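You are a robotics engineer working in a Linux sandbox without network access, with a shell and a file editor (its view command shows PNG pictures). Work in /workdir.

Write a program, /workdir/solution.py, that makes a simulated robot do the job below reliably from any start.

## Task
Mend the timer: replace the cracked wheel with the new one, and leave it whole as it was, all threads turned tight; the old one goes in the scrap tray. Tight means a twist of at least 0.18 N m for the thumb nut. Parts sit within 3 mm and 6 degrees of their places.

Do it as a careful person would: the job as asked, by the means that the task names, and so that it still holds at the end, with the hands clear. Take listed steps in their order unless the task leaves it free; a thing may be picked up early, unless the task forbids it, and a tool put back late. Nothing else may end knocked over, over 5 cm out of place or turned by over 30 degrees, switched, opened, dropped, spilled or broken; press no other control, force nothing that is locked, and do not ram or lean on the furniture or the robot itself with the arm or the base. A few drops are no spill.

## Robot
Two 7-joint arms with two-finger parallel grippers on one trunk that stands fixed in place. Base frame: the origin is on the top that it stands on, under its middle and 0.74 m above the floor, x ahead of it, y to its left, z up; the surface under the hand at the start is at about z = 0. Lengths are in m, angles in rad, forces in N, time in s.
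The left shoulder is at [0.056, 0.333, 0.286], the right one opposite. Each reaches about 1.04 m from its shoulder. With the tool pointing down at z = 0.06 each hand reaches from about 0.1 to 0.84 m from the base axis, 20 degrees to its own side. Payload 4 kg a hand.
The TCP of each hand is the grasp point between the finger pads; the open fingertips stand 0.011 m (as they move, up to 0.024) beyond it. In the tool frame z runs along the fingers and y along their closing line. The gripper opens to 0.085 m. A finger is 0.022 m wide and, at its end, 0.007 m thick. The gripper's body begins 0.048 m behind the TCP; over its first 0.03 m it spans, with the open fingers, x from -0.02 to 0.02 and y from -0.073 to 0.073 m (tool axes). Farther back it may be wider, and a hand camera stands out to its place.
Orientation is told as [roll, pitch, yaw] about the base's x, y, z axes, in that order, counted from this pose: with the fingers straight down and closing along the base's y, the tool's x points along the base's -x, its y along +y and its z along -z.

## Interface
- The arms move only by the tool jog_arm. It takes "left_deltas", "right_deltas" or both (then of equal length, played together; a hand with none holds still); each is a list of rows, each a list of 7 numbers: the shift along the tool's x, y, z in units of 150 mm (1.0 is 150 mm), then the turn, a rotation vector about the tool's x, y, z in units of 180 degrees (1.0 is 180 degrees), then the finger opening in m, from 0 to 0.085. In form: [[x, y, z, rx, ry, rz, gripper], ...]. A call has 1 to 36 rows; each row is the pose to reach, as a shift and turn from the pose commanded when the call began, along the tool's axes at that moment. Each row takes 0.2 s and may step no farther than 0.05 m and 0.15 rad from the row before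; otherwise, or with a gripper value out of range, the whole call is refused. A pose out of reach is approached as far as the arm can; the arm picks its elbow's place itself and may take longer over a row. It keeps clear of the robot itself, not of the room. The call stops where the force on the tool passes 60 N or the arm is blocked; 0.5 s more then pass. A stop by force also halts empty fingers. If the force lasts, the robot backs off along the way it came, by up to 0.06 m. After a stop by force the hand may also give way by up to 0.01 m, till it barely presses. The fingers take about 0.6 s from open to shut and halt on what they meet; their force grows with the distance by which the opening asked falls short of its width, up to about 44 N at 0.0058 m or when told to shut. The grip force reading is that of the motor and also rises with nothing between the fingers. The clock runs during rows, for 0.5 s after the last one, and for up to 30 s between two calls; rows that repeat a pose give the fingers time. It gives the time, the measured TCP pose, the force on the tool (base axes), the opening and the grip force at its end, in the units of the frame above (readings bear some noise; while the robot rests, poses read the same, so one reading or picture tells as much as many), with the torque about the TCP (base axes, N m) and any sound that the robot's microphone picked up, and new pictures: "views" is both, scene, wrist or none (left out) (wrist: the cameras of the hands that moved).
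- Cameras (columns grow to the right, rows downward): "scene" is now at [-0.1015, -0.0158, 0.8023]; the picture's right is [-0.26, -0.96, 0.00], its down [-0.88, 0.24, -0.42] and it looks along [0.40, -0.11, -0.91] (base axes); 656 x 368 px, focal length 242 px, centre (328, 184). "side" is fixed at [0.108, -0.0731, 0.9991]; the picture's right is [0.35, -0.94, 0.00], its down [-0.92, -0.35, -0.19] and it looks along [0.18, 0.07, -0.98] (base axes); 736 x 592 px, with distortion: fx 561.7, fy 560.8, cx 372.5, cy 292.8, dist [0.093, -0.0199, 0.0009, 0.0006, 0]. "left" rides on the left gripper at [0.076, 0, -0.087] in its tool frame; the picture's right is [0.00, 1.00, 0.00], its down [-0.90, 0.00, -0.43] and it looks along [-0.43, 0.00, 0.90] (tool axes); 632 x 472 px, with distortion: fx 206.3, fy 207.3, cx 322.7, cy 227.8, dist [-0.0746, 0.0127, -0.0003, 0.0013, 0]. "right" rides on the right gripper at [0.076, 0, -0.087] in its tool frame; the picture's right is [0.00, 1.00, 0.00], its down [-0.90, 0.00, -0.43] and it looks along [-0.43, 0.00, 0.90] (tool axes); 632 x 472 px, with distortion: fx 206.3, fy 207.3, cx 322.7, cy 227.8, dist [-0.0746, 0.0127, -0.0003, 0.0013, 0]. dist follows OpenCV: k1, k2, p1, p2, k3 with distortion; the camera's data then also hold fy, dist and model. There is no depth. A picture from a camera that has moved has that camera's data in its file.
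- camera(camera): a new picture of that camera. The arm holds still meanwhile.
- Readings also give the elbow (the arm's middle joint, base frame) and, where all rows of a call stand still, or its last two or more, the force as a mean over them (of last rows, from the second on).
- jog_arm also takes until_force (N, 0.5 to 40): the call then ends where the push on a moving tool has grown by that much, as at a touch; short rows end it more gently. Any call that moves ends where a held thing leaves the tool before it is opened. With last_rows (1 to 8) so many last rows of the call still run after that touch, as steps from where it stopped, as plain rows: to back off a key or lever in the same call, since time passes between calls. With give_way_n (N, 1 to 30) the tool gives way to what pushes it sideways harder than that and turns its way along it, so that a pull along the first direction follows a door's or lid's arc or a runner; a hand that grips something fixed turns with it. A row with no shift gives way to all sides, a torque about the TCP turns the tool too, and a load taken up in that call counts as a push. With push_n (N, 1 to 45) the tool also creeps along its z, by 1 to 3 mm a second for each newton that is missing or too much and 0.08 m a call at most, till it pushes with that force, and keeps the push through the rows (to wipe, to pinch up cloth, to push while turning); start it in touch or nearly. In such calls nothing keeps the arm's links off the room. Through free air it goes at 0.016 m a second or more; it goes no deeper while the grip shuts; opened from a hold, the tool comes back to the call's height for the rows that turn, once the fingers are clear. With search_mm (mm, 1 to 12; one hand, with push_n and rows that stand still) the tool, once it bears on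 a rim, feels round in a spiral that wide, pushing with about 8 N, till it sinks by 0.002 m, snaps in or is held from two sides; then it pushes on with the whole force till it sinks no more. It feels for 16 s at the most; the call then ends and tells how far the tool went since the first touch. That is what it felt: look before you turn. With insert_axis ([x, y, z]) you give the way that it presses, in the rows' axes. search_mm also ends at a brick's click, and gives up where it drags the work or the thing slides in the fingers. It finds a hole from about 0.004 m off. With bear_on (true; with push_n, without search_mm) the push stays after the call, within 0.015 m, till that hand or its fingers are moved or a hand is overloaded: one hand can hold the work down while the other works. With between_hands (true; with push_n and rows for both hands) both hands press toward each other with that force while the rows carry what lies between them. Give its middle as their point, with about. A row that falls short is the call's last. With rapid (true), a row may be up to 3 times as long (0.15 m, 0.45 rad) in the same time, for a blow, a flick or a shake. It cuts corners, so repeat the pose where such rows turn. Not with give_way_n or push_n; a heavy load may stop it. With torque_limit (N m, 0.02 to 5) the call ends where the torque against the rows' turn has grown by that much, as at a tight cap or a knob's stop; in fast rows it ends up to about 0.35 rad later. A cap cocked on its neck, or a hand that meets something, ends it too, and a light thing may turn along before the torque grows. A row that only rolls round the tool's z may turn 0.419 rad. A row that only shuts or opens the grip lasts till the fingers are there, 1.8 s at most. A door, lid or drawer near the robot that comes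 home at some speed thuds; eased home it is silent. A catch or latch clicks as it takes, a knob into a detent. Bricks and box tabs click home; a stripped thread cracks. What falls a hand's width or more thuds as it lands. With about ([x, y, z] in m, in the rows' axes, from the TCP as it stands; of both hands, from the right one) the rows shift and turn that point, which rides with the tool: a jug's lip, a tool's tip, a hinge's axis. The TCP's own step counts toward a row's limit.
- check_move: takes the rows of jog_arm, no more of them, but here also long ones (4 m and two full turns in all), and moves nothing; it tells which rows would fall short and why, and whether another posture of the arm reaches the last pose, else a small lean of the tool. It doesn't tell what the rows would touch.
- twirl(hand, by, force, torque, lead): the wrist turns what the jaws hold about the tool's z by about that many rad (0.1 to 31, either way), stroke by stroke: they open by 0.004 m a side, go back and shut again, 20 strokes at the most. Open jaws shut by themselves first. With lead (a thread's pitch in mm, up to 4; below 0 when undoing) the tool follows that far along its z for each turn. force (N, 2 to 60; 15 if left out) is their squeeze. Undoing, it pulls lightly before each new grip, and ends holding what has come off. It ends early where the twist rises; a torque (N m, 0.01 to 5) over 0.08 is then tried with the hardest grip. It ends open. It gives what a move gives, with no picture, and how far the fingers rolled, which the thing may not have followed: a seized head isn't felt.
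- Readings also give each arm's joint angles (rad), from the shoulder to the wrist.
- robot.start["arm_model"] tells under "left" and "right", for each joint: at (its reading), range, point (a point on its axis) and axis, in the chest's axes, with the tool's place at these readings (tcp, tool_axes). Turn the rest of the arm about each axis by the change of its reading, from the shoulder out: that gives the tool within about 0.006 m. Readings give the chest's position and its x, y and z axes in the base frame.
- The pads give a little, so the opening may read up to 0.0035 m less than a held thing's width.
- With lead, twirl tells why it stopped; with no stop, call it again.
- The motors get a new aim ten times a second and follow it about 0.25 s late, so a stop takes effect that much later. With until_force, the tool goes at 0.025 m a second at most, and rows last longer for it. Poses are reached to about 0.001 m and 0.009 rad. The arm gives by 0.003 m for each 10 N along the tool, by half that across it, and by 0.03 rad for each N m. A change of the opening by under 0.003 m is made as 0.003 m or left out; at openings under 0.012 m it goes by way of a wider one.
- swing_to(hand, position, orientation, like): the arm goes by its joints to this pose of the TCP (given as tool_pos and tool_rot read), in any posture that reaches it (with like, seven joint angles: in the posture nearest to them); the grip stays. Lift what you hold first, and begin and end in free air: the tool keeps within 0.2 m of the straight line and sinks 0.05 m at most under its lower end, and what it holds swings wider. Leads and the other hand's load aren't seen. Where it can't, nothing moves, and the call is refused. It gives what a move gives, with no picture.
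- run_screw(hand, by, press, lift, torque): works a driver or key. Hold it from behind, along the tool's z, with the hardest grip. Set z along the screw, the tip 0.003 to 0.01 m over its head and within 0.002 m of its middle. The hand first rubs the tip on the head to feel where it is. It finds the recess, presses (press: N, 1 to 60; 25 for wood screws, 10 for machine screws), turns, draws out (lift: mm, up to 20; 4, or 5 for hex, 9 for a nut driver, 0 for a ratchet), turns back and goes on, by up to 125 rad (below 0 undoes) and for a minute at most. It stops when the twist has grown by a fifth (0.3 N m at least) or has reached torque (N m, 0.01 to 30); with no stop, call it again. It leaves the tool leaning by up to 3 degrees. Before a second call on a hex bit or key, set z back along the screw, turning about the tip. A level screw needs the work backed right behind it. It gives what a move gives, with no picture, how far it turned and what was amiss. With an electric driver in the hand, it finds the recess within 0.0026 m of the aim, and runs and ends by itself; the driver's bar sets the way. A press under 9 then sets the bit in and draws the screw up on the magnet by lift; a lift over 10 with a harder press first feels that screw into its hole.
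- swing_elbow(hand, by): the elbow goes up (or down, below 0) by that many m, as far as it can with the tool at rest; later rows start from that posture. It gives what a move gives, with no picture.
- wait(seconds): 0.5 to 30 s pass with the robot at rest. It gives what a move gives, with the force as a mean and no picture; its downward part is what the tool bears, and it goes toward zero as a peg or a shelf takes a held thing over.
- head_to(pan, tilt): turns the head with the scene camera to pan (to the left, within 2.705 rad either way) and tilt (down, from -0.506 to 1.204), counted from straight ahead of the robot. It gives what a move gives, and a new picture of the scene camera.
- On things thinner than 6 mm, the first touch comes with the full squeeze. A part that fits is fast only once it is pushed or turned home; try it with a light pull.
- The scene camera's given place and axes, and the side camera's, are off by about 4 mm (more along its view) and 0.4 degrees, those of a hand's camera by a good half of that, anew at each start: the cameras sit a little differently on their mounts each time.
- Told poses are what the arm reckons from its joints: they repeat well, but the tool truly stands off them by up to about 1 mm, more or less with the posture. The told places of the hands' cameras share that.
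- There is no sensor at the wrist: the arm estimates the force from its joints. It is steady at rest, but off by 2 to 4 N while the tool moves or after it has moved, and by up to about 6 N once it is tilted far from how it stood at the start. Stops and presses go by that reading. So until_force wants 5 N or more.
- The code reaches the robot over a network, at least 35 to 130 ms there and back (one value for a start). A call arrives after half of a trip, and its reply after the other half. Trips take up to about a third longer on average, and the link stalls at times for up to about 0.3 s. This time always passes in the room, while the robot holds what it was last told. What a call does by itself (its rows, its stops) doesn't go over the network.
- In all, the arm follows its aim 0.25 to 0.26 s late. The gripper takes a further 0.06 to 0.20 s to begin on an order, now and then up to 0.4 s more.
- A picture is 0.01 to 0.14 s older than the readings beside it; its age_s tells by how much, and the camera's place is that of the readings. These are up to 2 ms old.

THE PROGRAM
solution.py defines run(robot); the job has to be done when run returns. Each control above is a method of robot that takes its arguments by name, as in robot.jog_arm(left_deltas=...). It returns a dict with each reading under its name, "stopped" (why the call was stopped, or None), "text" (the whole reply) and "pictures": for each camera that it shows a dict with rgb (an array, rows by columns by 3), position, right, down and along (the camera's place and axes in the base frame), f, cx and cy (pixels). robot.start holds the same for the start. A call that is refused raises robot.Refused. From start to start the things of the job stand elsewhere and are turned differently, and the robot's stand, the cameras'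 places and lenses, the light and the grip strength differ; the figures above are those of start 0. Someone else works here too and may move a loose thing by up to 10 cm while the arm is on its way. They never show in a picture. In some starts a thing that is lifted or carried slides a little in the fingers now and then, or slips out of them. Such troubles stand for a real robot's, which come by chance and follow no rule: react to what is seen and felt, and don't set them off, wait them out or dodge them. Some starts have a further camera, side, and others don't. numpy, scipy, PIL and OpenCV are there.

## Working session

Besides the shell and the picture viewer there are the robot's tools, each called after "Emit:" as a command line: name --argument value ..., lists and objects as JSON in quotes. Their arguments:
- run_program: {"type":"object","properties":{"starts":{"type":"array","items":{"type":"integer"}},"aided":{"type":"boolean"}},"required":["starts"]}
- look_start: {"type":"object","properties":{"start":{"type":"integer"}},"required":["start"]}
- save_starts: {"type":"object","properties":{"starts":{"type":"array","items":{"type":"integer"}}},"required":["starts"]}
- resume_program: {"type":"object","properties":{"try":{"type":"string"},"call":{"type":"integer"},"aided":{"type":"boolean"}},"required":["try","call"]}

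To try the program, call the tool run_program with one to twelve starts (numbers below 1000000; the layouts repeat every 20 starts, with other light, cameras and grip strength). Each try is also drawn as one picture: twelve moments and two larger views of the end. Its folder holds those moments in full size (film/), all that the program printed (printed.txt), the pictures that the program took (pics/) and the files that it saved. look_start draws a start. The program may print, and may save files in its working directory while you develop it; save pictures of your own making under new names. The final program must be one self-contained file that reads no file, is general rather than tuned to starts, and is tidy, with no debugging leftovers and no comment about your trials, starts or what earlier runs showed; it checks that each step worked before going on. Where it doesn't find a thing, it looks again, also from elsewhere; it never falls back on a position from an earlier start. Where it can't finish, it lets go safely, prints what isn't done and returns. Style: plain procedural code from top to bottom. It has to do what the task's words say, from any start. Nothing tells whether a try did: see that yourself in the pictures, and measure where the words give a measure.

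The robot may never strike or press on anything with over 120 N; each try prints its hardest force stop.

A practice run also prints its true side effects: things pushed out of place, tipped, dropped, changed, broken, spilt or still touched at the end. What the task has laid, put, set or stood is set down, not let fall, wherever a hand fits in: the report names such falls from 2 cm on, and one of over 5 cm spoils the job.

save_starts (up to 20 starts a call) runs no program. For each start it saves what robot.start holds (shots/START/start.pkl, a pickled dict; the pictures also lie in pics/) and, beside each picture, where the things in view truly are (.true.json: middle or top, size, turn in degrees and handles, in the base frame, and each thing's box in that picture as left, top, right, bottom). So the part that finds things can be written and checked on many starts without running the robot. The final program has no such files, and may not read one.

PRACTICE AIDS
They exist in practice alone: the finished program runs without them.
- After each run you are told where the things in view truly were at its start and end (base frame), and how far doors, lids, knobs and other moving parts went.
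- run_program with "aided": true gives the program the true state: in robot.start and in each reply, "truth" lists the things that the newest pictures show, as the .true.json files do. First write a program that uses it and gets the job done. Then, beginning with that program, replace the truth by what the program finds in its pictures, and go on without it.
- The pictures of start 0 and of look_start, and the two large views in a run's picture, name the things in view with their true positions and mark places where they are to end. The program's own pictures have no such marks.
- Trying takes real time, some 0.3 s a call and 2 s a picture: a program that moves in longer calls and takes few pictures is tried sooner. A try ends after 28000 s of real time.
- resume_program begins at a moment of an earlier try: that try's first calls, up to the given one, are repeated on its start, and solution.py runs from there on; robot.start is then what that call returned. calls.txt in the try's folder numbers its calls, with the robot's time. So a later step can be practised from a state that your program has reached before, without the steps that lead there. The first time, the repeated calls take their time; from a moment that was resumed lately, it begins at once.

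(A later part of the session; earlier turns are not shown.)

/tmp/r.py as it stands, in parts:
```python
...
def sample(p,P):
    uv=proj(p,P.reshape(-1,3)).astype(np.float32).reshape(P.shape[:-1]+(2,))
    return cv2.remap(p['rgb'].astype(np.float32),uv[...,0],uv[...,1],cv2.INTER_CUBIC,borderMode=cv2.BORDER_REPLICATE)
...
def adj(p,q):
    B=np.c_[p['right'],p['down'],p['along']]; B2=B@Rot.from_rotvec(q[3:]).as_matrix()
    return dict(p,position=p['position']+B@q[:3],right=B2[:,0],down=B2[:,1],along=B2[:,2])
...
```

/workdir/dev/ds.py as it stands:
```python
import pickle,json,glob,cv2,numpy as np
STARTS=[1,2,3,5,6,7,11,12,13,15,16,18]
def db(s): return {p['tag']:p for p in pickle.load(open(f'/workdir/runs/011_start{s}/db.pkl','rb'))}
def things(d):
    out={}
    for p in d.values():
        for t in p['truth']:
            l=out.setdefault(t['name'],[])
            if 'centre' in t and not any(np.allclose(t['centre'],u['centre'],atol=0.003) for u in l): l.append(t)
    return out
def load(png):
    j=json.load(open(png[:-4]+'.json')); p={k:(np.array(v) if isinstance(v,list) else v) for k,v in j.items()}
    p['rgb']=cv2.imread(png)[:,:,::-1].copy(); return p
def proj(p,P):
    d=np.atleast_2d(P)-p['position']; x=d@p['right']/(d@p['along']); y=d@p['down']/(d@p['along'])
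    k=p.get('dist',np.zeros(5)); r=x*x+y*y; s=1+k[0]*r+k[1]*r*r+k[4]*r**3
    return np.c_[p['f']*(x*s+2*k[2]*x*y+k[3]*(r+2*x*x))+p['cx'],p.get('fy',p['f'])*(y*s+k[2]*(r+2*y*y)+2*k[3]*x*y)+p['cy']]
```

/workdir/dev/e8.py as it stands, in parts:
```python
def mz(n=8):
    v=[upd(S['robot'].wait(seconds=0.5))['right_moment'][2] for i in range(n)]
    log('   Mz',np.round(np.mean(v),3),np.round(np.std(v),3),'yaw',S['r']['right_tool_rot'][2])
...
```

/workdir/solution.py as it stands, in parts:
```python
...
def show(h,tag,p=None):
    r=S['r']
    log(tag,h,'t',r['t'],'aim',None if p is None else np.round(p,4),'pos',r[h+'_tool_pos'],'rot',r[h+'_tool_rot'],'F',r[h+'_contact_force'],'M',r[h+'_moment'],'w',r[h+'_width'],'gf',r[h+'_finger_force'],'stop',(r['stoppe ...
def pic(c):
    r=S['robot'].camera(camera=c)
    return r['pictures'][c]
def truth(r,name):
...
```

View /workdir/v/a.png

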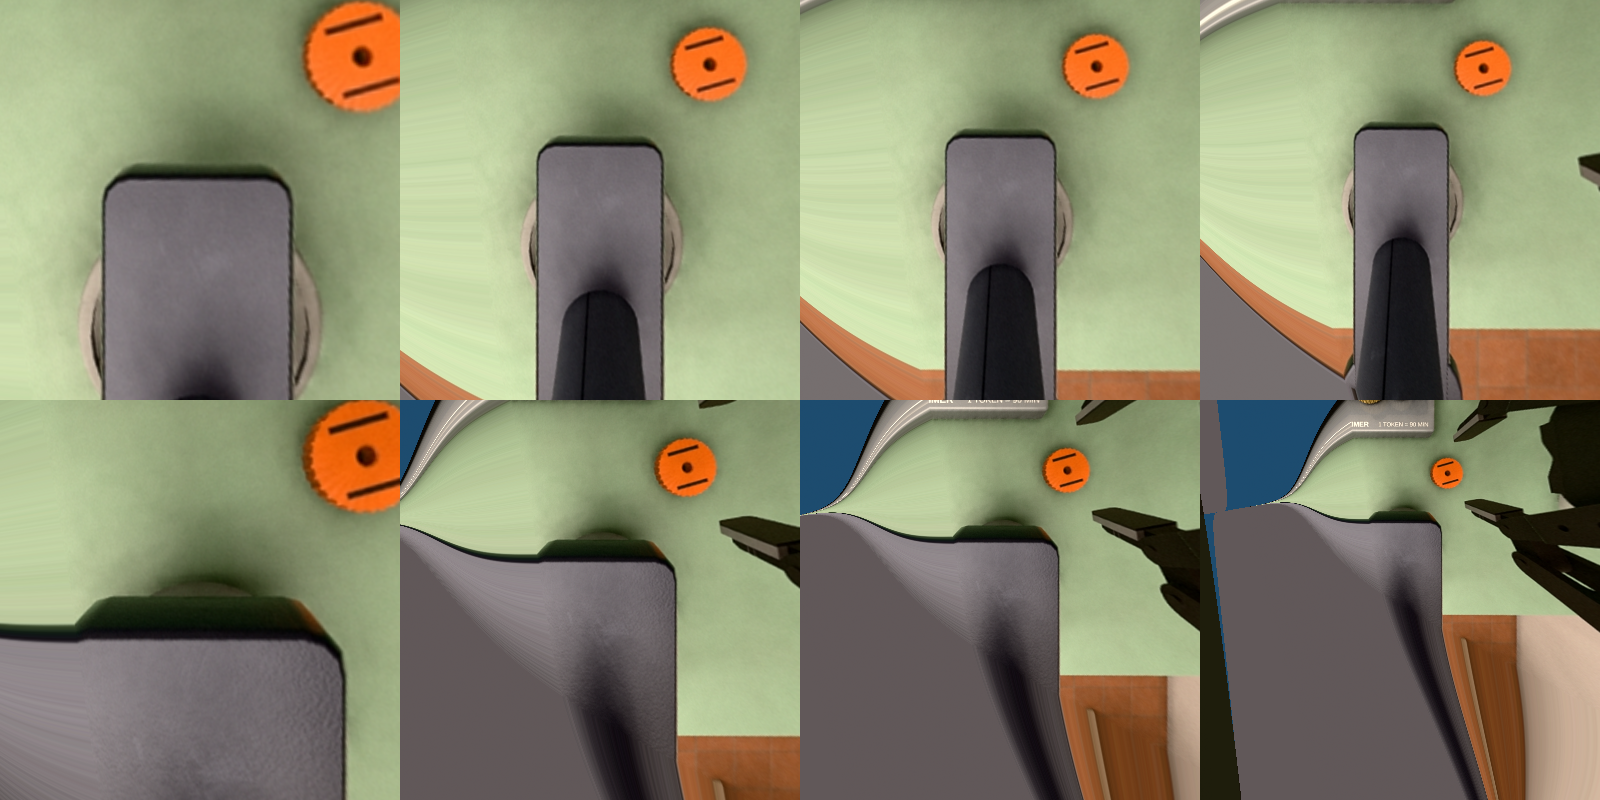

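```bash
cd /workdir; sed -n 1,40p dev/e3.py; grep -v TRUE runs/005_start0/log.txt | dev/lg | cut -c1-190 | head -32; ls runs/010_start0/pics runs/008_start0/pics runs/007_start0/pics | grep right.png | tr '\n' ' '
```

```text
def run(robot):
    init(robot)
    h='right'
    c=np.array(truth(robot.start,'winding knob')[0]['centre'])*[1,1,0]
    move(h,c+[0.03,-0.1,0.33])
    R=Rz(60)@Ry(40)@Rz(-70)@R0; u=-R[:,2]
    P=c+[0,0.044,0.060]+0.024*u
    move('left',P+[0.02,0.1,0.22],g=0.0)
    move('left',P+[0,0,0.1],R)
    move('left',P+[0,0,0.01],step=0.02)
    move('left',P+[0,0,-0.015],step=0.002,until_force=6); robot.camera(camera='side')
    log(S['r']['left_joint angles'],S['r']['left_elbow'])
    move(h,c+[0,0,0.14],Rz(55)@R0,g=0.05)
    move(h,c+[0,0,0.082],step=0.01); tr(); robot.camera(camera='side'); robot.camera(camera='left')
    log(S['r']['right_joint angles'],S['r']['right_elbow'])
    show('left','')
    for i in range(3):
        move('left',S['left'][0]+[0,0,-0.002],step=0.001,hold=2)
    move(h,g=0.0)
    for i in range(10):
        r=move(h,S[h][0]+[0,0,0.002],step=0.002); show('left','   '); 
        if 'pop' in r['text']: break
    tr(('winding knob','token timer chassis'))
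    move(h,c+[0,0,0.13],step=0.01); tr(('winding knob','token timer chassis'))
    move('left',P+[0,0,0.02],step=0.004)
    move('left',P+[0.02,0.1,0.1])
    move('left',[0.35,0.55,0.33],R0)
    move(h,c+[0,0,0.13],R0); tr()
    move(h,c+[-0.04,-0.17,0.13])
    move(h,c+[-0.04,-0.17,0.04],step=0.02)
    r=move(h,c+[-0.04,-0.17,0.02],step=0.001,until_force=5); tr()
    move(h,g=0.05); tr()
    move(h,c+[-0.04,-0.17,0.12],g=0.05); tr()
    move(h,c+[0,-0.08,0.12],g=0.04)
    move(h,c+[0,-0.08,0.081],step=0.01); tr()
    for i in range(10):
        r=act(h,'twirl',hand=h,by=-3.14,force=30,lead=-1.5); tr(('thumb nut',))
        if r['right_width']<0.027: break
move 2.1 pos [0.2697, -0.0, 0.33] F [1.9, 2.0, 0.8] M [-0.17, 0.16, 0.06] w 0.0853 gf 0.1 
move left t 4.1 pos [0.2713, 0.2555, 0.297] F [-0.6, -1.7, -0.3] M [0.28, -0.09, 0.15] w 0.0 gf 35.7 
move left t 6.0 pos [0.2514, 0.1547, 0.1769] F [-0.5, -3.9, -1.5] M [0.23, 0.12, -0.21] w 0.0 gf 35.6 
move left t 7.5 pos [0.2512, 0.1552, 0.0873] F [0.7, -4.4, -0.1] M [0.48, 0.21, -0.47] w 0.0 gf 35.4 
move left t 9.6 pos [0.2518, 0.1551, 0.0785] F [0.4, -3.8, -0.3] M [0.19, 0.11, -0.29] w 0.0 gf 35.4 stop 7 (left hand): touch c []
move 11.9 pos [0.2399, 0.0997, 0.1391] F [-0.3, -0.3, 0.5] M [-0.01, -0.12, 0.0] w 0.0484 gf 0.0 
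move 13.6 pos [0.2401, 0.0994, 0.0812] F [-0.6, 1.0, 0.3] M [-0.14, -0.37, 0.07] w 0.0484 gf 0.1 
 left t 13.6 pos [0.2518, 0.1553, 0.0785] F [0.2, -3.8, -0.6] M [0.19, 0.12, -0.3] w 0.0 gf 35.0 
move left t 15.5 pos [0.2518, 0.1554, 0.0784] F [-0.2, -2.9, 8.1] M [0.11, 0.13, -0.29] w 0.0 gf 35.5 
move left t 17.2 pos [0.2518, 0.1555, 0.0782] F [-0.3, -2.0, 17.0] M [0.06, 0.18, -0.29] w 0.0 gf 35.4 
move left t 19.0 pos [0.2519, 0.1556, 0.078] F [-0.5, -1.5, 26.2] M [0.01, 0.19, -0.3] w 0.0 gf 35.5 
move 20.9 pos [0.2398, 0.0998, 0.0821] F [-0.8, 1.0, -0.4] M [0.0, -0.38, -0.01] w 0.034 gf 43.6 
move 21.8 pos [0.2399, 0.0998, 0.0821] F [-0.3, 2.5, -5.6] M [-0.02, -0.4, -0.03] w 0.0344 gf 43.3 
    left t 21.8 pos [0.2519, 0.1556, 0.078] F [-0.2, -1.4, 26.0] M [0.0, 0.22, -0.31] w 0.0 gf 35.4 
move 22.8 pos [0.2399, 0.0998, 0.0822] F [-0.1, 3.3, -12.0] M [0.0, -0.42, -0.04] w 0.0344 gf 44.1 
    left t 22.8 pos [0.2519, 0.1556, 0.078] F [-0.4, -1.3, 26.0] M [-0.02, 0.22, -0.3] w 0.0 gf 34.7 
move 23.7 pos [0.2399, 0.0998, 0.0822] F [0.3, 4.1, -17.1] M [0.05, -0.41, -0.04] w 0.0344 gf 44.1 
    left t 23.7 pos [0.2519, 0.1556, 0.078] F [-0.2, -1.2, 26.2] M [-0.01, 0.22, -0.29] w 0.0 gf 35.5 
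move 24.7 pos [0.2399, 0.0997, 0.0822] F [0.7, 5.6, -21.8] M [0.09, -0.35, -0.05] w 0.0344 gf 43.9 
    left t 24.7 pos [0.2519, 0.1556, 0.078] F [-0.4, -1.2, 26.2] M [-0.02, 0.21, -0.26] w 0.0 gf 34.9 
move 25.6 pos [0.2403, 0.1017, 0.0959] F [-0.5, 1.1, 0.4] M [-0.37, -0.13, 0.05] w 0.0344 gf 43.3 stop  ['heard: pop']
    left t 25.6 pos [0.2519, 0.1556, 0.078] F [-0.3, -1.0, 26.5] M [0.01, 0.2, -0.27] w 0.0 gf 35.4 stop  ['heard: pop']
move 27.0 pos [0.2397, 0.0999, 0.1303] F [0.4, 0.7, -1.5] M [-0.01, -0.06, -0.1] w 0.0344 gf 43.9 
move left t 29.0 pos [0.2524, 0.1557, 0.0974] F [-0.3, -3.0, -1.8] M [0.14, 0.22, -0.27] w 0.0 gf 34.7 
move left t 30.5 pos [0.2716, 0.2553, 0.1773] F [0.4, -3.8, -2.9] M [0.05, 0.28, -0.28] w 0.0 gf 35.3 
move left t 33.6 pos [0.35, 0.5502, 0.3299] F [-0.9, -1.2, -0.4] M [0.03, -0.22, -0.01] w 0.0 gf 35.9 
move 35.5 pos [0.2405, 0.1001, 0.1298] F [1.3, 1.8, -2.5] M [-0.22, -0.01, 0.02] w 0.0344 gf 44.0 
move 37.6 pos [0.2399, 0.27, 0.1299] F [0.2, -0.9, -1.3] M [0.14, -0.21, -0.08] w 0.0344 gf 44.1 
move 39.3 pos [0.2399, 0.2696, 0.0342] F [1.5, -0.4, 0.0] M [0.0, -0.08, -0.11] w 0.0344 gf 43.7 
move 42.4 pos [0.2404, 0.2702, 0.0272] F [0.1, 0.5, 1.7] M [-0.05, -0.2, -0.05] w 0.0344 gf 43.6 stop 13 (right hand): touch []
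move 43.4 pos [0.2403, 0.2701, 0.027] F [-0.2, 0.6, 0.7] M [-0.02, -0.23, -0.05] w 0.05 gf 0.1 
move 44.7 pos [0.2394, 0.2692, 0.1195] F [1.3, 1.5, -2.5] M [-0.09, -0.08, 0.01] w 0.05 gf 0.1 
260_right.png 263_right.png 266_right.png 270_right.png 275_right.png 279_right.png 283_right.png 287_right.png 292_right.png 296_right.png 302_right.png 306_right.png 310_right.png 314_right.png 318_right.png 322_right.png 327_right.png 331_right.png 335_right.png 338_right.png 344_right.png 347_right.png 352_right.png 356_right.png 360_right.png 364_right.png 351_right.png 359_right.png 362_right.png 366_right.png 370_right.png 374_right.png 378_right.png 382_right.png 386_right.png 391_right.png 395_right.png 451_right.png 476_right.png 486_right.png 496_right.png 506_right.png 516_right.png 527_right.png 537_right.png 547_right.png 561_right.png 570_right.png 573_right.png 577_right.png 581_right.png 585_right.png 589_right.png 593_right.png 595_right.png 597_right.png 599_right.png 602_right.png 604_right.png 606_right.png 608_right.png 610_right.png 616_right.png 
```

```bash
cd /workdir; cat > /tmp/z3.py <<'E'
import sys; sys.path.insert(0,'/workdir/dev'); sys.path.insert(0,'/tmp')
from z import *
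cal=pickle.load(open('/workdir/dev/cal.pkl','rb'))
def sil(p,c,z,z0,r,span):
    a=np.linspace(0,2*np.pi,120,endpoint=False); N=np.c_[np.cos(a),np.sin(a)]
    for it in range(3):
        Z=np.where(N@(c-p['position'][:2])>-r,z,z0)
        t=np.linspace(-span,span,31); P=c[None,None,:2]+N[:,None,:]*(r+t)[None,:,None]
        im=sample(p,np.dstack([P,Z[:,None]+0*t])); im=gaussian_filter1d(gaussian_filter1d(im,2,axis=1,order=1,mode='nearest'),1.5,axis=0,mode='wrap')
        g=np.linalg.norm(im,axis=2); w=np.maximum(g-0.7*g.max(1,keepdims=True),0); off=(w*t).sum(1)/w.sum(1)
        A=np.c_[N,np.ones(len(a))]; wt=np.ones(len(a))
        for k in range(6):
            x=np.linalg.lstsq(A*wt[:,None],off*wt,rcond=None)[0]; e=off-A@x; wt=1/np.sqrt(1+(e/0.0002)**2)
        c=c[:2]+x[:2]; r+=x[2]
    return c,r,np.median(abs(e))
for zt,zb in ((.077,.055),(.076,.055),(.076,.056),(.0755,.056)):
  R={}
  for s in STARTS:
    c,x=cal[s]; d={k:adj(p,x[3:]*1e-3) for k,p in db(s).items()}
    for t in 'A D B C mid E F'.split():
        n,r,e=sil(d[t],c,zt,zb,.0173,.0015); u=c-d[t]['position'][:2]; u/=np.linalg.norm(u); R.setdefault(t,[]).append(np.r_[(n-c)@u,np.cross(np.r_[u,0],np.r_[n-c,0])[2],r,e]*1e3)
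  print(zt,zb)
  for t,v in R.items(): print('  ',t,np.mean(v,0),np.std(v,0))
E
python /tmp/z3.py
```

```text
0.077 0.055
   A [-1.04 -0.06 16.86  0.16] [0.08 0.14 0.09 0.02]
   D [-1.16 -0.18 16.63  0.18] [0.27 0.18 0.11 0.03]
   B [-1.01 -0.28 16.93  0.16] [0.22 0.13 0.12 0.02]
   C [-0.8  -0.02 16.96  0.13] [0.09 0.17 0.09 0.02]
   mid [-0.42 -0.25 16.79  0.18] [0.31 0.27 0.08 0.03]
   E [-0.88  0.03 16.56  0.23] [0.35 0.15 0.12 0.05]
   F [-1.18 -0.02 16.76  0.18] [0.14 0.12 0.05 0.02]
0.076 0.055
   A [-0.81 -0.08 17.04  0.17] [0.09 0.14 0.09 0.02]
   D [-0.81 -0.18 16.9   0.14] [0.27 0.17 0.11 0.02]
   B [-0.79 -0.25 17.12  0.16] [0.22 0.14 0.12 0.02]
   C [-0.54 -0.03 17.15  0.15] [0.1  0.18 0.09 0.02]
   mid [-0.27 -0.24 16.88  0.17] [0.31 0.27 0.07 0.04]
   E [-0.29  0.03 17.04  0.19] [0.35 0.15 0.12 0.04]
   F [-0.84 -0.03 17.02  0.15] [0.13 0.13 0.05 0.02]
0.076 0.056
   A [-0.91 -0.1  17.1   0.18] [0.09 0.15 0.08 0.02]
   D [-1.01 -0.19 17.02  0.13] [0.27 0.17 0.11 0.01]
   B [-0.89 -0.23 17.19  0.16] [0.22 0.14 0.12 0.02]
   C [-0.63 -0.04 17.21  0.18] [0.1  0.17 0.09 0.02]
   mid [-0.3  -0.24 16.89  0.17] [0.31 0.27 0.07 0.03]
   E [-0.64  0.06 17.3   0.17] [0.35 0.14 0.12 0.03]
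   F [-1.   -0.07 17.13  0.16] [0.13 0.13 0.05 0.02]
0.0755 0.056
   A [-0.79 -0.12 17.2   0.19] [0.1  0.16 0.08 0.02]
   D [-0.84 -0.2  17.16  0.13] [0.27 0.17 0.11 0.02]
   B [-0.78 -0.23 17.28  0.16] [0.22 0.15 0.12 0.02]
   C [-0.5  -0.05 17.32  0.19] [0.11 0.17 0.1  0.02]
   mid [-0.23 -0.24 16.94  0.16] [0.31 0.28 0.07 0.03]
   E [-0.37  0.04 17.52  0.18] [0.35 0.13 0.12 0.03]
   F [-0.84 -0.09 17.27  0.17] [0.13 0.14 0.05 0.02]
```

```bash
cd /workdir; cat dev/e6.py; grep -n -i -B3 -A3 "search\|since the first\|spiral\|sank" runs/007_start0/log.txt | dev/lg | cut -c1-330 | head -50
```

```text
ALL=('thumb nut','winding knob','timer bridge','cracked wheel','new wheel','token timer chassis','timer gear','ratchet gear')
def run(robot):
    init(robot); h='right'; S['rightg']=0.085; S[h]=(np.array([0.24,0.0993,0.10]),R0)
    c=np.array([0.24,0.0993,0]); Rm=Rz(-90)@R0
    p=np.array([0.372,-0.067,0])
    move(h,c+[0,0,0.12]); move(h,p+[0,0,0.12],Rz(-6)@R0,g=0.07)
    move(h,p+[0,0,0.024],step=0.02); move(h,g=0.0); tr(('new wheel',))
    move(h,p+[0,0,0.12]); move(h,c+[0,0,0.12],Rm); tr(('new wheel',))
    for off in ((0,0),(0.001,0),(0,0.001),(0.002,0),(0,-0.002),(0.003,0)):
        log('== wheel',off)
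        o=np.array([*off,0])
        move(h,c+o+[0,0,0.096],step=0.01)
        move(h,c+o+[0,0,0.05],step=0.003,until_force=8); tr(('new wheel','token timer chassis'))
        move(h,c+o+[0,0,0.096],step=0.01)
    log('== search')
    move(h,c+o+[0,0,0.093],step=0.01)
    r=upd(robot.jog_arm(right_deltas=[[0,0,0,0,0,0,0]]*3,push_n=10,search_mm=5)); show(h,'search'); log(r['text']); S[h]=pose(h); tr(('new wheel','token timer chassis'))
    move(h,c+[0,0,0.05],Rm,step=0.003,until_force=8)
    move(h,g=0.062); move(h,c+[0,0,0.12]); tr(ALL)
    p=np.array([0.38,0.16,0])
    move(h,p+[0,0,0.12]); move(h,p+[0,0,0.0235],step=0.02,g=0.056); move(h,g=0.0); move(h,p+[0,0,0.12]); move(h,c+[0,0,0.12]); tr(('timer bridge',))
    for off,yw in (((0,0),0),((0.001,0),0),((0,0.001),0),((0,0),1),((0.002,0),0),((0,-0.002),0),((0,0),2)):
        log('== bridge',off,yw)
        o=np.array([*off,0])
        move(h,c+o+[0,0,0.096],Rz(yw)@Rm,step=0.01)
        move(h,c+o+[0,0,0.065],step=0.003,until_force=8); tr(('timer bridge','token timer chassis'))
        move(h,c+o+[0,0,0.096],step=0.01)
    move(h,c+[0,0,0.096],Rm,step=0.01)
    move(h,c+[0,0,0.065],step=0.003,until_force=8); tr(('timer bridge','token timer chassis'))
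    move(h,g=0.06); move(h,c+[0,0,0.12]); tr(ALL)
    p=np.array([0.2393,-0.0605,0])
    move(h,p+[0,0,0.12],R0,g=0.04); move(h,p+[0,0,0.0265],step=0.02); move(h,g=0.0); move(h,p+[0,0,0.12]); move(h,c+[0,-0.08,0.12]); tr(('thumb nut',))
    for off in ((0,0),(0.001,0),(0,0.001),(0.002,0),(0,-0.002)):
        log('== nut',off)
        o=np.array([*off,0])+[0,-0.08,0]
        move(h,c+o+[0,0,0.098],step=0.01)
        move(h,c+o+[0,0,0.08],step=0.002,until_force=8); tr(('thumb nut','token timer chassis'))
        move(h,c+o+[0,0,0.098],step=0.01)
42-    TRUE new wheel [0.242, 0.099, 0.072] 90.0 1
43-    TRUE token timer chassis [0.24, 0.099, 0.034] -90.0 0
44-move 381.0 pos [0.2432, 0.0982, 0.0953] F [-0.3, 0.3, -2.9] M [-0.07, -0.2, -0.07] w 0.052 gf 43.5 
45:== search
46-move 381.8 pos [0.2436, 0.0983, 0.0924] F [-0.1, -0.7, -1.1] M [0.31, -0.13, 0.08] w 0.052 gf 44.1 
47:search 388.9 pos [0.2397, 0.0998, 0.0539] F [1.8, -0.5, 1.2] M [0.17, 0.07, 0.0] w 0.052 gf 43.5 stop 3 (right hand): it sank and bears again, or is held from two sides; the com ['the right tool went since the first touch: [-0.0044, 0.001
48-t: 388.9
49-left_tool_pos: [0.3502, 0.5505, 0.33]
50-left_tool_rot: [0.002, -0.002, 0.0]
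--
65-right_joint angles: [0.75, 0.82, -0.679, 1.758, 0.688, 0.813, -0.195]
66-right_elbow: [0.2878, -0.1271, 0.576]
67-right joints allow a turn about the tool's z of: [4.189, -3.665]
68:the right tool went since the first touch: [-0.0044, 0.0012, -0.037]
69-chest position: [-0.0001, -0.0001, 0.2859]
70-chest axes: [[1.0, 0.0, 0.0], [0.0, 1.0, 0.0], [0.0, 0.0, 1.0]]
71-head pan, tilt: [-0.265, 1.141]
72:3 (right hand): it sank and bears again, or is held from two sides; the commanded pose is now the measured one
73-    TRUE new wheel [0.24, 0.099, 0.037] 90.0 0
74-    TRUE token timer chassis [0.24, 0.099, 0.034] -90.0 0
75-move 390.2 pos [0.24, 0.0997, 0.0539] F [2.3, 0.3, 2.2] M [-0.05, 0.18, 0.13] w 0.052 gf 43.8 stop 2 (right hand): touch  []
```

```bash
cd /workdir; cat > dev/main.py <<'E'
"""Mend the token timer: swap its cracked wheel for the new one and close it up again.

The right hand does the work, guided by its own camera. The left hand only holds the timer
down while the knob is pulled off. Lengths are in m, yaws in degrees. In the timer's own
frame y runs along the bridge and x points from the lettering to the display.
"""
import cv2
import numpy as np
from scipy.ndimage import gaussian_filter1d
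from scipy.optimize import least_squares
from scipy.spatial.transform import Rotation

DOWN = np.diag([-1.0, 1.0, -1.0])       # tool axes with the fingers straight down, at yaw 0
UP = np.array([0.0, 0.0, 1.0])
OPEN = 0.085
CARRY = 0.11                            # TCP height at which a held part clears the timer
OVERVIEW = 0.32                         # TCP height from which the whole work area is in view
REST = {"left": (0.35, 0.62, 0.33), "right": (0.35, -0.35, 0.33)}
AREA, AREA_HALF, CELL = np.array([0.3, 0.0, 0.0]), np.array([0.3, 0.5]), 0.002
TABLE_COLOUR = np.array([120, 150, 118], np.float32)

STUD = 0.08                             # from the arbor to each stud
STROKE = (40.0, -200.0)                 # the yaws between which the wrist turns a nut
LEAD = 0.001 * (STROKE[0] - STROKE[1]) / 360
MARKS = ((0.048, 0.065, 0.035), (0.048, -0.065, 0.036))     # display and terminal block
MARK_HALF = np.array([0.013, 0.028])
TRAY_SIZE, TRAY_RIM, TRAY_FLOOR = (0.13, 0.11), 0.03, 0.004

# size: length and width; seat: height of the underside in the timer; hold: TCP over the
# underside in a grip; entry: underside's height over the seat where it meets its pin;
# yaw: the hand's yaw at the seat; rings: (place along the part, radius) of its round edges.
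NUT = dict(colour="yellow", size=(0.0255, 0.0255), height=0.014, seat=0.054, hold=0.027,
           entry=0.013, yaw=STROKE[0], rings=((0.0, 0.01255),))
KNOB = dict(colour="black", size=(0.0344, 0.0344), height=0.021, seat=0.055, hold=0.027,
            entry=0.012, yaw=55.0, rings=((0.0, 0.0171),))
BRIDGE = dict(colour="blue", size=(0.19, 0.04), height=0.008, seat=0.046, hold=0.0245,
              entry=0.021, yaw=-90.0, rings=((STUD, 0.0042), (-STUD, 0.0042)))
WHEEL = dict(size=(0.052, 0.052), height=0.014, seat=0.03, hold=0.024,
             entry=0.037, yaw=-90.0, rings=((0.0, 0.0256),))

S = {}                                  # what the program knows at the moment


class Trouble(Exception):
    """A step did not work out."""


# ---------------------------------------------------------------- frames

def spin(yaw):
    return Rotation.from_euler("z", yaw, degrees=True).as_matrix()


def heading(vector):
    return np.degrees(np.arctan2(vector[1], vector[0]))


def wrap(angle, middle, period):
    return (angle - middle + period / 2) % period + middle - period / 2


def at_height(point, z):
    return np.array([point[0], point[1], z])


def apart(a, b):
    return np.hypot(a[0] - b[0], a[1] - b[1])


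def on_timer(x, y, z):
    return S["timer"] + spin(S["timer yaw"]) @ [x, y, z]


def seat_of(part):
    return on_timer(0, part["along"], part["seat"])


# ---------------------------------------------------------------- moving

def call(control, **arguments):
    S["now"] = getattr(S["robot"], control)(**arguments)
    return S["now"]


def measured(hand="right"):
    turn = Rotation.from_euler("xyz", S["now"][hand + "_tool_rot"]).as_matrix()
    return np.array(S["now"][hand + "_tool_pos"], float), turn @ DOWN


def tcp():
    return measured()[0]


def aim():
    return S["aim"]["right"][0]


def hand_yaw():
    return wrap(heading(-S["aim"]["right"][1][:, 0]), -80, 360)


def push(hand="right"):
    return S["now"][hand + "_contact_force"][2]


def heard(sound):
    return any("heard" in line and sound in line for line in S["now"]["text"].splitlines())


def play(hand, rows, goal, **guards):
    """Play the rows. Tell whether a guard stopped them; any other stop is trouble."""
    reply = call("jog_arm", **{hand + "_deltas": np.array(rows, float).tolist()}, **guards)
    S["aim"][hand] = measured(hand) if reply["stopped"] else goal
    S["grip"][hand] = rows[-1][6]
    part = S["held"]
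    if part and reply["right_width"] < 0.7 * part["size"][1]:
        S["held"] = None
        raise Trouble(f"the {part['name']} slipped out of the fingers")
    if reply["stopped"] and not guards:
        raise Trouble(f"the {hand} arm was stopped: {reply['stopped']}")
    return bool(reply["stopped"])


def move(hand, position, axes, grip=None, step=0.03, rest=0, **guards):
    """Move a hand along a straight line, then repeat the last row rest times."""
    position = np.array(position, float)
    grip = S["grip"][hand] if grip is None else grip
    start, start_axes = S["aim"][hand]
    shift = start_axes.T @ (position - start)
    turn = Rotation.from_matrix(start_axes.T @ axes).as_rotvec()
    count = max(np.linalg.norm(shift) / step, np.linalg.norm(turn) / 0.14)
    count = int(np.clip(np.ceil(count), 1, 36 - rest))
    shares = np.minimum(np.arange(1, count + rest + 1) / count, 1)
    rows = [[*(shift * share / 0.15), *(turn * share / np.pi), grip] for share in shares]
    return play(hand, rows, (position, axes), **guards)


def go(position, yaw=None, grip=None, **options):
    """Move the right hand with its fingers straight down."""
    yaw = hand_yaw() if yaw is None else yaw
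    if abs(yaw - hand_yaw()) > 170:
        go((aim() + position) / 2, (hand_yaw() + yaw) / 2, grip)
    return move("right", position, spin(yaw) @ DOWN, grip, **options)


def roll(yaw, grip, rise=0.0, step=20.0, **guards):
    """Set the fingers, then turn the right hand about its own axis."""
    angle = yaw - hand_yaw()
    count = int(max(1, np.ceil(abs(angle) / step)))
    rows = [[0, 0, -rise * share / 0.15, 0, 0, -angle * share / 180, grip]
            for share in np.arange(count + 1) / count]
    goal = aim() + rise * UP, spin(angle) @ S["aim"]["right"][1]
    return play("right", rows, goal, **guards)


def lower(z, step=0.005):
    """Feel straight down to the height z. Tell whether something was met on the way."""
    target, yaw = at_height(aim(), z), hand_yaw()
    touched = np.inf
    while go(target, yaw, step=step, until_force=6):
        if touched - tcp()[2] < 0.0007:
            return True
        touched, step = tcp()[2], 0.0015
    return False


def line_up(position, yaw):
    """Come down to position in short steps that take out what the arm stands off its aim."""
    for above in (0.006, 0.004, 0.002, 0.0):
        if tcp()[2] > position[2] + above + 0.004:
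            go(at_height(position, aim()[2]), yaw)
            if lower(position[2] + above):
                raise Trouble("something is in the way of the hand")
        else:
            S["aim"]["right"] = measured()
            go(position + above * UP, yaw)
        note("line_up", (tcp() - position) * 1e3)  #D


def rise():
    if aim()[2] < CARRY - 0.001:
        go(at_height(aim(), CARRY), step=0.012)


def gap_for(part):
    return part["size"][1] + 0.012


# ---------------------------------------------------------------- pictures

def remount(picture, error):
    """Correct a picture's camera pose by a shift and a turn given in its own axes."""
    axes = np.column_stack([picture["right"], picture["down"], picture["along"]])
    right, down, along = (axes @ Rotation.from_rotvec(error[3:]).as_matrix()).T
    position = picture["position"] + axes @ error[:3]
    return dict(picture, position=position, right=right, down=down, along=along)


def with_colours(picture):
    """Add a mask for each colour, with the table top as the white balance."""
    rgb = np.asarray(picture["rgb"], np.float32)
    red, green, blue = cv2.split(rgb)
    greenish = (green > red + 3) & (green > blue + 8) & (green > 60)
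    gain = TABLE_COLOUR / np.median(rgb[greenish], axis=0) if greenish.any() else np.float32(1)
    hue, sat, value = cv2.split(cv2.cvtColor(cv2.GaussianBlur(rgb, (0, 0), 0.6) * gain,
                                             cv2.COLOR_RGB2HSV))
    table = (abs(hue - 118) < 34) & (sat > 0.09) & (sat < 0.6) & (value > 50)
    masks = dict(table=table,
                 yellow=(abs(hue - 49) < 15) & (sat > 0.3) & (value > 60),
                 orange=(abs(hue - 24) < 9) & (sat > 0.38) & (value > 70),
                 red=((hue < 14) | (hue > 345)) & (sat > 0.4) & (value > 50),
                 blue=(abs(hue - 212) < 20) & (sat > 0.27) & (value > 60),
                 black=(value < 85) & ~table & ((sat < 0.5) | (value < 40)))
    return dict(picture, rgb=rgb, **{name: mask.astype(np.float32) for name, mask in masks.items()})


def look():
    picture = S["robot"].camera(camera="right")["pictures"]["right"]
    return with_colours(remount(picture, S["mount"]))


def project(picture, points):
    ray = np.asarray(points) - picture["position"]
    depth = np.maximum(ray @ picture["along"], 1e-3)
    x, y = ray @ picture["right"] / depth, ray @ picture["down"] / depth
    k1, k2, p1, p2, k3 = picture.get("dist", np.zeros(5))
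    r2 = x * x + y * y
    scale = 1 + r2 * (k1 + r2 * (k2 + r2 * k3))
    column = (x * scale + 2 * p1 * x * y + p2 * (r2 + 2 * x * x)) * picture["f"]
    row = (y * scale + p1 * (r2 + 2 * y * y) + 2 * p2 * x * y) * picture.get("fy", picture["f"])
    return np.stack([column + picture["cx"], row + picture["cy"]], -1)


def sample(picture, layer, points):
    pixels = np.clip(project(picture, points), -9, 9999).astype(np.float32)
    return cv2.remap(picture[layer], pixels[..., 0], pixels[..., 1], cv2.INTER_CUBIC)


def level_grid(centre, half, cell, yaw=0.0):
    """Points of a level grid round centre; its rows follow x and its columns y."""
    x, y = (np.arange(-round(h / cell), round(h / cell) + 1) * cell for h in half)
    grid = np.stack(np.meshgrid(x, y, [0.0], indexing="ij"), -1)[:, :, 0]
    return centre + grid @ spin(yaw).T


def peak(scores):
    """The best score, and its offset in cells from the middle of the array."""
    index = np.array(np.unravel_index(scores.argmax(), scores.shape))
    offset = index - (np.array(scores.shape) - 1) / 2
    for axis, line in enumerate((scores[:, index[1]], scores[index[0]])):
        if 0 < index[axis] < len(line) - 1:
            before, best, after = line[index[axis] - 1:index[axis] + 2]
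            offset[axis] += (before - after) / (2 * (before - 2 * best + after) - 1e-9)
    return scores.max(), np.append(offset, 0.0)


def blobs(picture, colour, z, size, low=0.75, high=1.55):
    """Patches of a colour that have about the given size when taken to lie at height z."""
    grid = level_grid(at_height(AREA, z), AREA_HALF, CELL)
    mask = (sample(picture, colour, grid) > 0.5).astype(np.uint8)
    mask = cv2.morphologyEx(mask, cv2.MORPH_CLOSE, np.ones((3, 3), np.uint8))
    table = sample(picture, "table", grid) > 0.5
    found = []
    for outline in cv2.findContours(mask, cv2.RETR_EXTERNAL, cv2.CHAIN_APPROX_NONE)[0]:
        corners = cv2.boxPoints(cv2.minAreaRect(outline))[:, ::-1] * CELL
        sides = sorted((corners[1] - corners[0], corners[2] - corners[1]), key=np.linalg.norm)[::-1]
        ratios = (np.linalg.norm(sides, axis=1) + CELL) / size
        if ratios.min() < low or ratios.max() > high:
            continue
        inside = cv2.fillConvexPoly(np.zeros_like(mask), cv2.convexHull(outline), 1)
        near, far = (cv2.dilate(inside, np.ones((n, n), np.uint8)) for n in (7, 13))
        if mask[inside > 0].mean() > 0.5:
            found.append(dict(at=grid[0, 0] + [*corners.mean(axis=0), 0], yaw=heading(sides[0]),
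                              on_table=table[far > near].mean() > 0.4))
    return found


def find_ring(picture, guess, radius, span):
    """The middle of the level circle near guess that has the strongest edge."""
    cell = 0.0003
    image = sample(picture, "rgb", level_grid(guess, [radius + span + 3 * cell] * 2, cell))
    gx, gy = np.gradient(cv2.GaussianBlur(image, (0, 0), 1.0), axis=(0, 1))
    edges = np.dstack([(gx * gx).sum(2), 2 * (gx * gy).sum(2), (gy * gy).sum(2)])
    strength = np.sqrt(edges[..., 0] + edges[..., 2])
    edges /= (1 + strength * (1 + strength / 20))[..., None]
    x, y, _ = np.moveaxis(level_grid(np.zeros(3), [radius + 3 * cell] * 2, cell), -1, 0)
    r = np.hypot(x, y) + 1e-9
    ring = np.dstack([x * x, x * y, y * y]) * (np.exp(-0.5 * ((r - radius) / cell) ** 2) / r ** 2)[..., None]
    scores = cv2.matchTemplate(edges.astype(np.float32), ring.astype(np.float32), cv2.TM_CCORR)
    return guess + peak(scores)[1] * cell


def fit_ring(picture, guess, radius, span, wall=0.0):
    """Fit a level circle to the edge near guess. Give its middle, or None if it fits badly.

    With wall, the side that faces the camera is looked for that much lower, at the foot.
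    """
    centre = find_ring(picture, np.array(guess, float), radius, span)
    angles = np.linspace(0, 2 * np.pi, 120, endpoint=False)
    outward = np.column_stack([np.cos(angles), np.sin(angles), 0 * angles])
    design = np.column_stack([outward[:, :2], np.ones(len(angles))])
    across = np.linspace(-0.0012, 0.0012, 31)
    fitted = radius
    for _ in range(3):
        foot = np.outer(outward @ (centre - picture["position"]) < -radius, wall * UP)
        points = (centre - foot)[:, None] + outward[:, None] * (fitted + across)[:, None]
        slope = gaussian_filter1d(sample(picture, "rgb", points), 2, axis=1, order=1, mode="nearest")
        slope = np.linalg.norm(gaussian_filter1d(slope, 1.5, axis=0, mode="wrap"), axis=2)
        crest = np.maximum(slope - 0.7 * slope.max(axis=1, keepdims=True), 1e-9)
        edge = crest @ across / crest.sum(axis=1)
        weights = np.ones(len(angles))
        for _ in range(6):
            change = np.linalg.lstsq(design * weights[:, None], edge * weights, rcond=None)[0]
            misfit = edge - design @ change
            weights = 1 / np.sqrt(1 + (misfit / 0.0002) ** 2)
        centre, fitted = centre + [change[0], change[1], 0], fitted + change[2]
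    note("ring", centre, "r", round(fitted * 1e3, 2), "of", radius * 1e3, "misfit", round(np.median(abs(misfit)) * 1e3, 2))  #D
    if np.median(abs(misfit)) < 0.00035 and abs(fitted - radius) < 0.0012:
        return centre
    return None


def fit_rings(picture, part, at, yaw, span):
    """The part's round edges in a picture, for its underside at about at."""
    wall = part["height"] if part["colour"] == "black" else 0.0
    return [fit_ring(picture, at + spin(yaw) @ [along, 0, part["height"]], radius, span, wall)
            for along, radius in part["rings"]]


def triangulate(pictures, points):
    """The point nearest to the rays from each picture's camera through its point."""
    matrix, vector = np.zeros((3, 3)), np.zeros(3)
    for picture, point in zip(pictures, points):
        ray = point - picture["position"]
        across = np.eye(3) - np.outer(ray, ray) / (ray @ ray)
        matrix, vector = matrix + across, vector + across @ point
    return np.linalg.solve(matrix, vector)


def line_direction(picture, centre):
    """The yaw of the two dark lines on a wheel's face."""
    grid = level_grid(centre, (0.023, 0.023), 0.0005)
    offsets = (grid - centre)[..., :2]
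    face = abs(np.linalg.norm(offsets, axis=2) - 0.016) < 0.007
    red = sample(picture, "rgb", grid)[face, 0]
    dark = np.maximum(0.85 * np.median(red) - red, 0)
    moments = (offsets[face].T * dark) @ offsets[face]
    return heading(np.linalg.eigh(moments)[1][:, 0])


# ---------------------------------------------------------------- the timer

def overviews(first):
    """Look down on the table from over first, then from other places, and map its free top."""
    for place in (first, AREA, AREA + [0.05, -0.2, 0], AREA + [0.05, 0.2, 0], AREA + [-0.1, -0.1, 0]):
        rise()
        go([np.clip(place[0] + 0.05, 0.25, 0.4), np.clip(place[1], -0.3, 0.25), OVERVIEW], 0, OPEN, rest=1)
        picture = look()
        S["free"] = (sample(picture, "table", level_grid(AREA, AREA_HALF, CELL)) > 0.5).astype(np.uint8)
        S["free"] = cv2.medianBlur(S["free"], 5)
        yield picture


def timer_in(picture):
    """The timer's middle and yaw: two nuts, the right way apart, with the blue bridge between."""
    nuts = [blob["at"] for blob in blobs(picture, "yellow", 0.066, NUT["size"], 0.65)]
    for a in nuts:
        for b in nuts:
            if b[1] > a[1] and abs(apart(a, b) - 2 * STUD) < 0.012:
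                between = at_height(a, 0.054) + np.outer([0.2, 0.25, 0.3, 0.7, 0.75, 0.8], b - a)
                if sample(picture, "blue", between[None]).mean() > 0.6:
                    return at_height((a + b) / 2, 0), heading(b - a) - 90
    return None


def calibrate(pictures):
    """Fit the timer's pose and the camera's mounting error to views of the two nuts."""
    top = NUT["seat"] + NUT["height"]

    def misfit(values):
        pose, error = values[:3] / 1000, values[3:] / 1000
        misses = [project(remount(picture, error),
                          at_height(pose, top) + spin(np.degrees(pose[2])) @ [0, along, 0]) - pixel
                  for picture, along, pixel in sightings]
        return np.concatenate([np.ravel(misses) / 0.3, values[3:] / 4])

    values = np.array([*S["timer"][:2], np.radians(S["timer yaw"]), 0, 0, 0, 0, 0, 0]) * 1000
    for span, drop in ((0.009, 0), (0.004, 0), (0.002, 1)):
        sightings = []
        for picture in pictures:
            corrected = remount(picture, values[3:] / 1000)
            for along in (-STUD, STUD):
                centre = fit_ring(corrected, on_timer(0, along, top), NUT["rings"][0][1], span)
                if centre is not None:
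                    sightings.append((picture, along, project(corrected, centre)))
        if len(sightings) < 6:
            raise Trouble("the nuts are not seen well enough to measure the timer")
        fit = least_squares(misfit, values, loss="soft_l1", f_scale=2.0)
        values = fit.x
        S["timer"], S["timer yaw"] = at_height(values / 1000, 0), np.degrees(values[2] / 1000)
    note("calibrated", len(sightings), values, "rms px", fit.fun[:-6].std() * 0.3)  #D
    if fit.fun[:-6].std() > 2.5:
        raise Trouble("the views of the timer do not agree")
    S["mount"] = values[3:] / 1000


def view_timer():
    rise()
    go(on_timer(0.045, 0, CARRY + 0.01), np.clip(S["timer yaw"], -60, 55), rest=1)
    return look()


def study_timer():
    """Find the whole timer, measure it from four sides and keep a picture to know it by."""
    S["mount"] = np.zeros(6)
    for picture in overviews(AREA):
        pose = timer_in(picture)
        if pose:
            S["timer"], S["timer yaw"] = pose
            break
    else:
        raise Trouble("the timer is not in sight")
    pictures = []
    for yaw in (-180, -125, -55, 0):
        go(S["timer"] + spin(yaw) @ [0.035, 0, 0.14], yaw, rest=1)
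        pictures.append(look())
    calibrate(pictures)
    picture = view_timer()
    for along in (-STUD, STUD):
        place = on_timer(0, along, NUT["seat"])
        centre, = fit_rings(picture, NUT, place, 0, 0.004)
        if centre is None or apart(centre, place) > 0.001:
            raise Trouble("the timer moved while it was measured")
    S["marks"] = [sample(picture, "rgb", level_grid(on_timer(*mark), MARK_HALF, 0.0004, S["timer yaw"]))
                  for mark in MARKS]
    S["back"] = sample(picture, "rgb", level_grid(on_timer(MARKS[0][0], 0, MARKS[0][2]),
                                                  (0.016, 0.096), CELL, S["timer yaw"]))


def mark_shifts(picture):
    """How far display and terminal block lie from where they should; None if they are not there."""
    shifts = []
    for mark, template in zip(MARKS, S["marks"]):
        image = sample(picture, "rgb", level_grid(on_timer(*mark), MARK_HALF + 0.01, 0.0004, S["timer yaw"]))
        score, offset = peak(cv2.matchTemplate(image, template, cv2.TM_CCOEFF_NORMED))
        note("mark", round(float(score), 3), offset * 0.4)  #D
        if score < 0.7:
            return None
        shifts.append(offset * 0.0004)
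    return shifts


def seek_timer():
    """Find the timer anew by its display and terminal block."""
    for picture in overviews(S["timer"]):
        matches = []
        for yaw in S["timer yaw"] + np.arange(-45, 46, 3):
            image = sample(picture, "rgb", level_grid(on_timer(0, 0, MARKS[0][2]), (0.22, 0.26), CELL, yaw))
            score, offset = peak(cv2.matchTemplate(image, S["back"], cv2.TM_CCOEFF_NORMED))
            matches.append((score, yaw, offset * CELL - [MARKS[0][0], 0, 0]))
        score, yaw, offset = max(matches, key=lambda match: match[0])
        if score > 0.6:
            S["timer"], S["timer yaw"] = S["timer"] + spin(yaw) @ offset, yaw
            return
    raise Trouble("the timer is not in sight")


def check_timer():
    """Bring the timer's pose up to date from close by. Give the last picture."""
    for _ in range(4):
        picture = view_timer()
        shifts = mark_shifts(picture)
        if shifts is None:
            if S["held"]:
                raise Trouble("the timer is not where it was")
            seek_timer()
            continue
        turn = (shifts[1][0] - shifts[0][0]) / (MARKS[0][1] - MARKS[1][1])
        shift = np.mean(shifts, axis=0) - [0, turn * MARKS[0][0], 0]
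        S["timer"], S["timer yaw"] = on_timer(*shift), S["timer yaw"] + np.degrees(turn)
        note("timer", S["timer"], round(S["timer yaw"], 2))  #D
        if np.abs(shifts).max() < 0.002:
            return picture
    raise Trouble("the timer's place could not be made sure of")


# ---------------------------------------------------------------- loose parts

def room(points, free=None):
    """The distance from each point to the nearest thing on the table."""
    free = cv2.copyMakeBorder(S["free"] if free is None else free, 1, 1, 1, 1, cv2.BORDER_CONSTANT)
    distance = cv2.distanceTransform(free, cv2.DIST_L2, 5) * CELL
    cells = np.round((np.asarray(points)[..., :2] - AREA[:2] + AREA_HALF) / CELL).astype(int) + 1
    cells = np.clip(cells, 0, np.array(free.shape) - 1)
    return distance[cells[..., 0], cells[..., 1]]


def mark_table(at, radius, value, free):
    cell = np.round((at[:2] - AREA[:2] + AREA_HALF) / CELL).astype(int)
    return cv2.circle(free, (int(cell[1]), int(cell[0])), int(radius / CELL), value, -1)


def free_spot(part):
    """A place and a hand's yaw for laying the part down near the timer with room all round."""
    spots = level_grid(AREA, (0.12, 0.3), 0.01).reshape(-1, 3)
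    spots = spots[np.hypot(spots[:, 0] - 0.056, spots[:, 1] + 0.333) < 0.67]
    distance = np.linalg.norm(spots - on_timer(0, part["along"], 0), axis=1)
    best = None
    for yaw in (-90, 0) if part["colour"] == "blue" else (0,):
        reach = max(part["size"][0] / 2 - 0.02, 0)
        ends = [room(spots + spin(yaw) @ [share * reach, 0, 0]) + 0.02 for share in (-1, -0.5, 0.5, 1)]
        clear = np.min([room(spots), *ends], axis=0)
        cost = distance + 20 * np.maximum(0.068 - clear, 0) + (0.1 if yaw != -90 else 0)
        index = cost.argmin()
        if clear[index] > 0.045 and (best is None or cost[index] < best[0]):
            best = cost[index], spots[index], yaw
    if best is None:
        raise Trouble(f"there is no room to lay the {part['name']} down")
    return best[1:]


def grip_yaw(part, choices):
    """Of the (yaw, cost) choices, the yaw that leaves the hand the most room round the part."""
    free = mark_table(part["at"], part["size"][1] / 2 + 0.009, 1, S["free"].copy())
    yaws, costs = np.array(choices, float).T
    finger = gap_for(part) / 2 + 0.004
    outline = [(0, finger, 0), (0, -finger, 0), (0, 0.07, 0), (0, -0.07, 0), (-0.09, 0, 0)]
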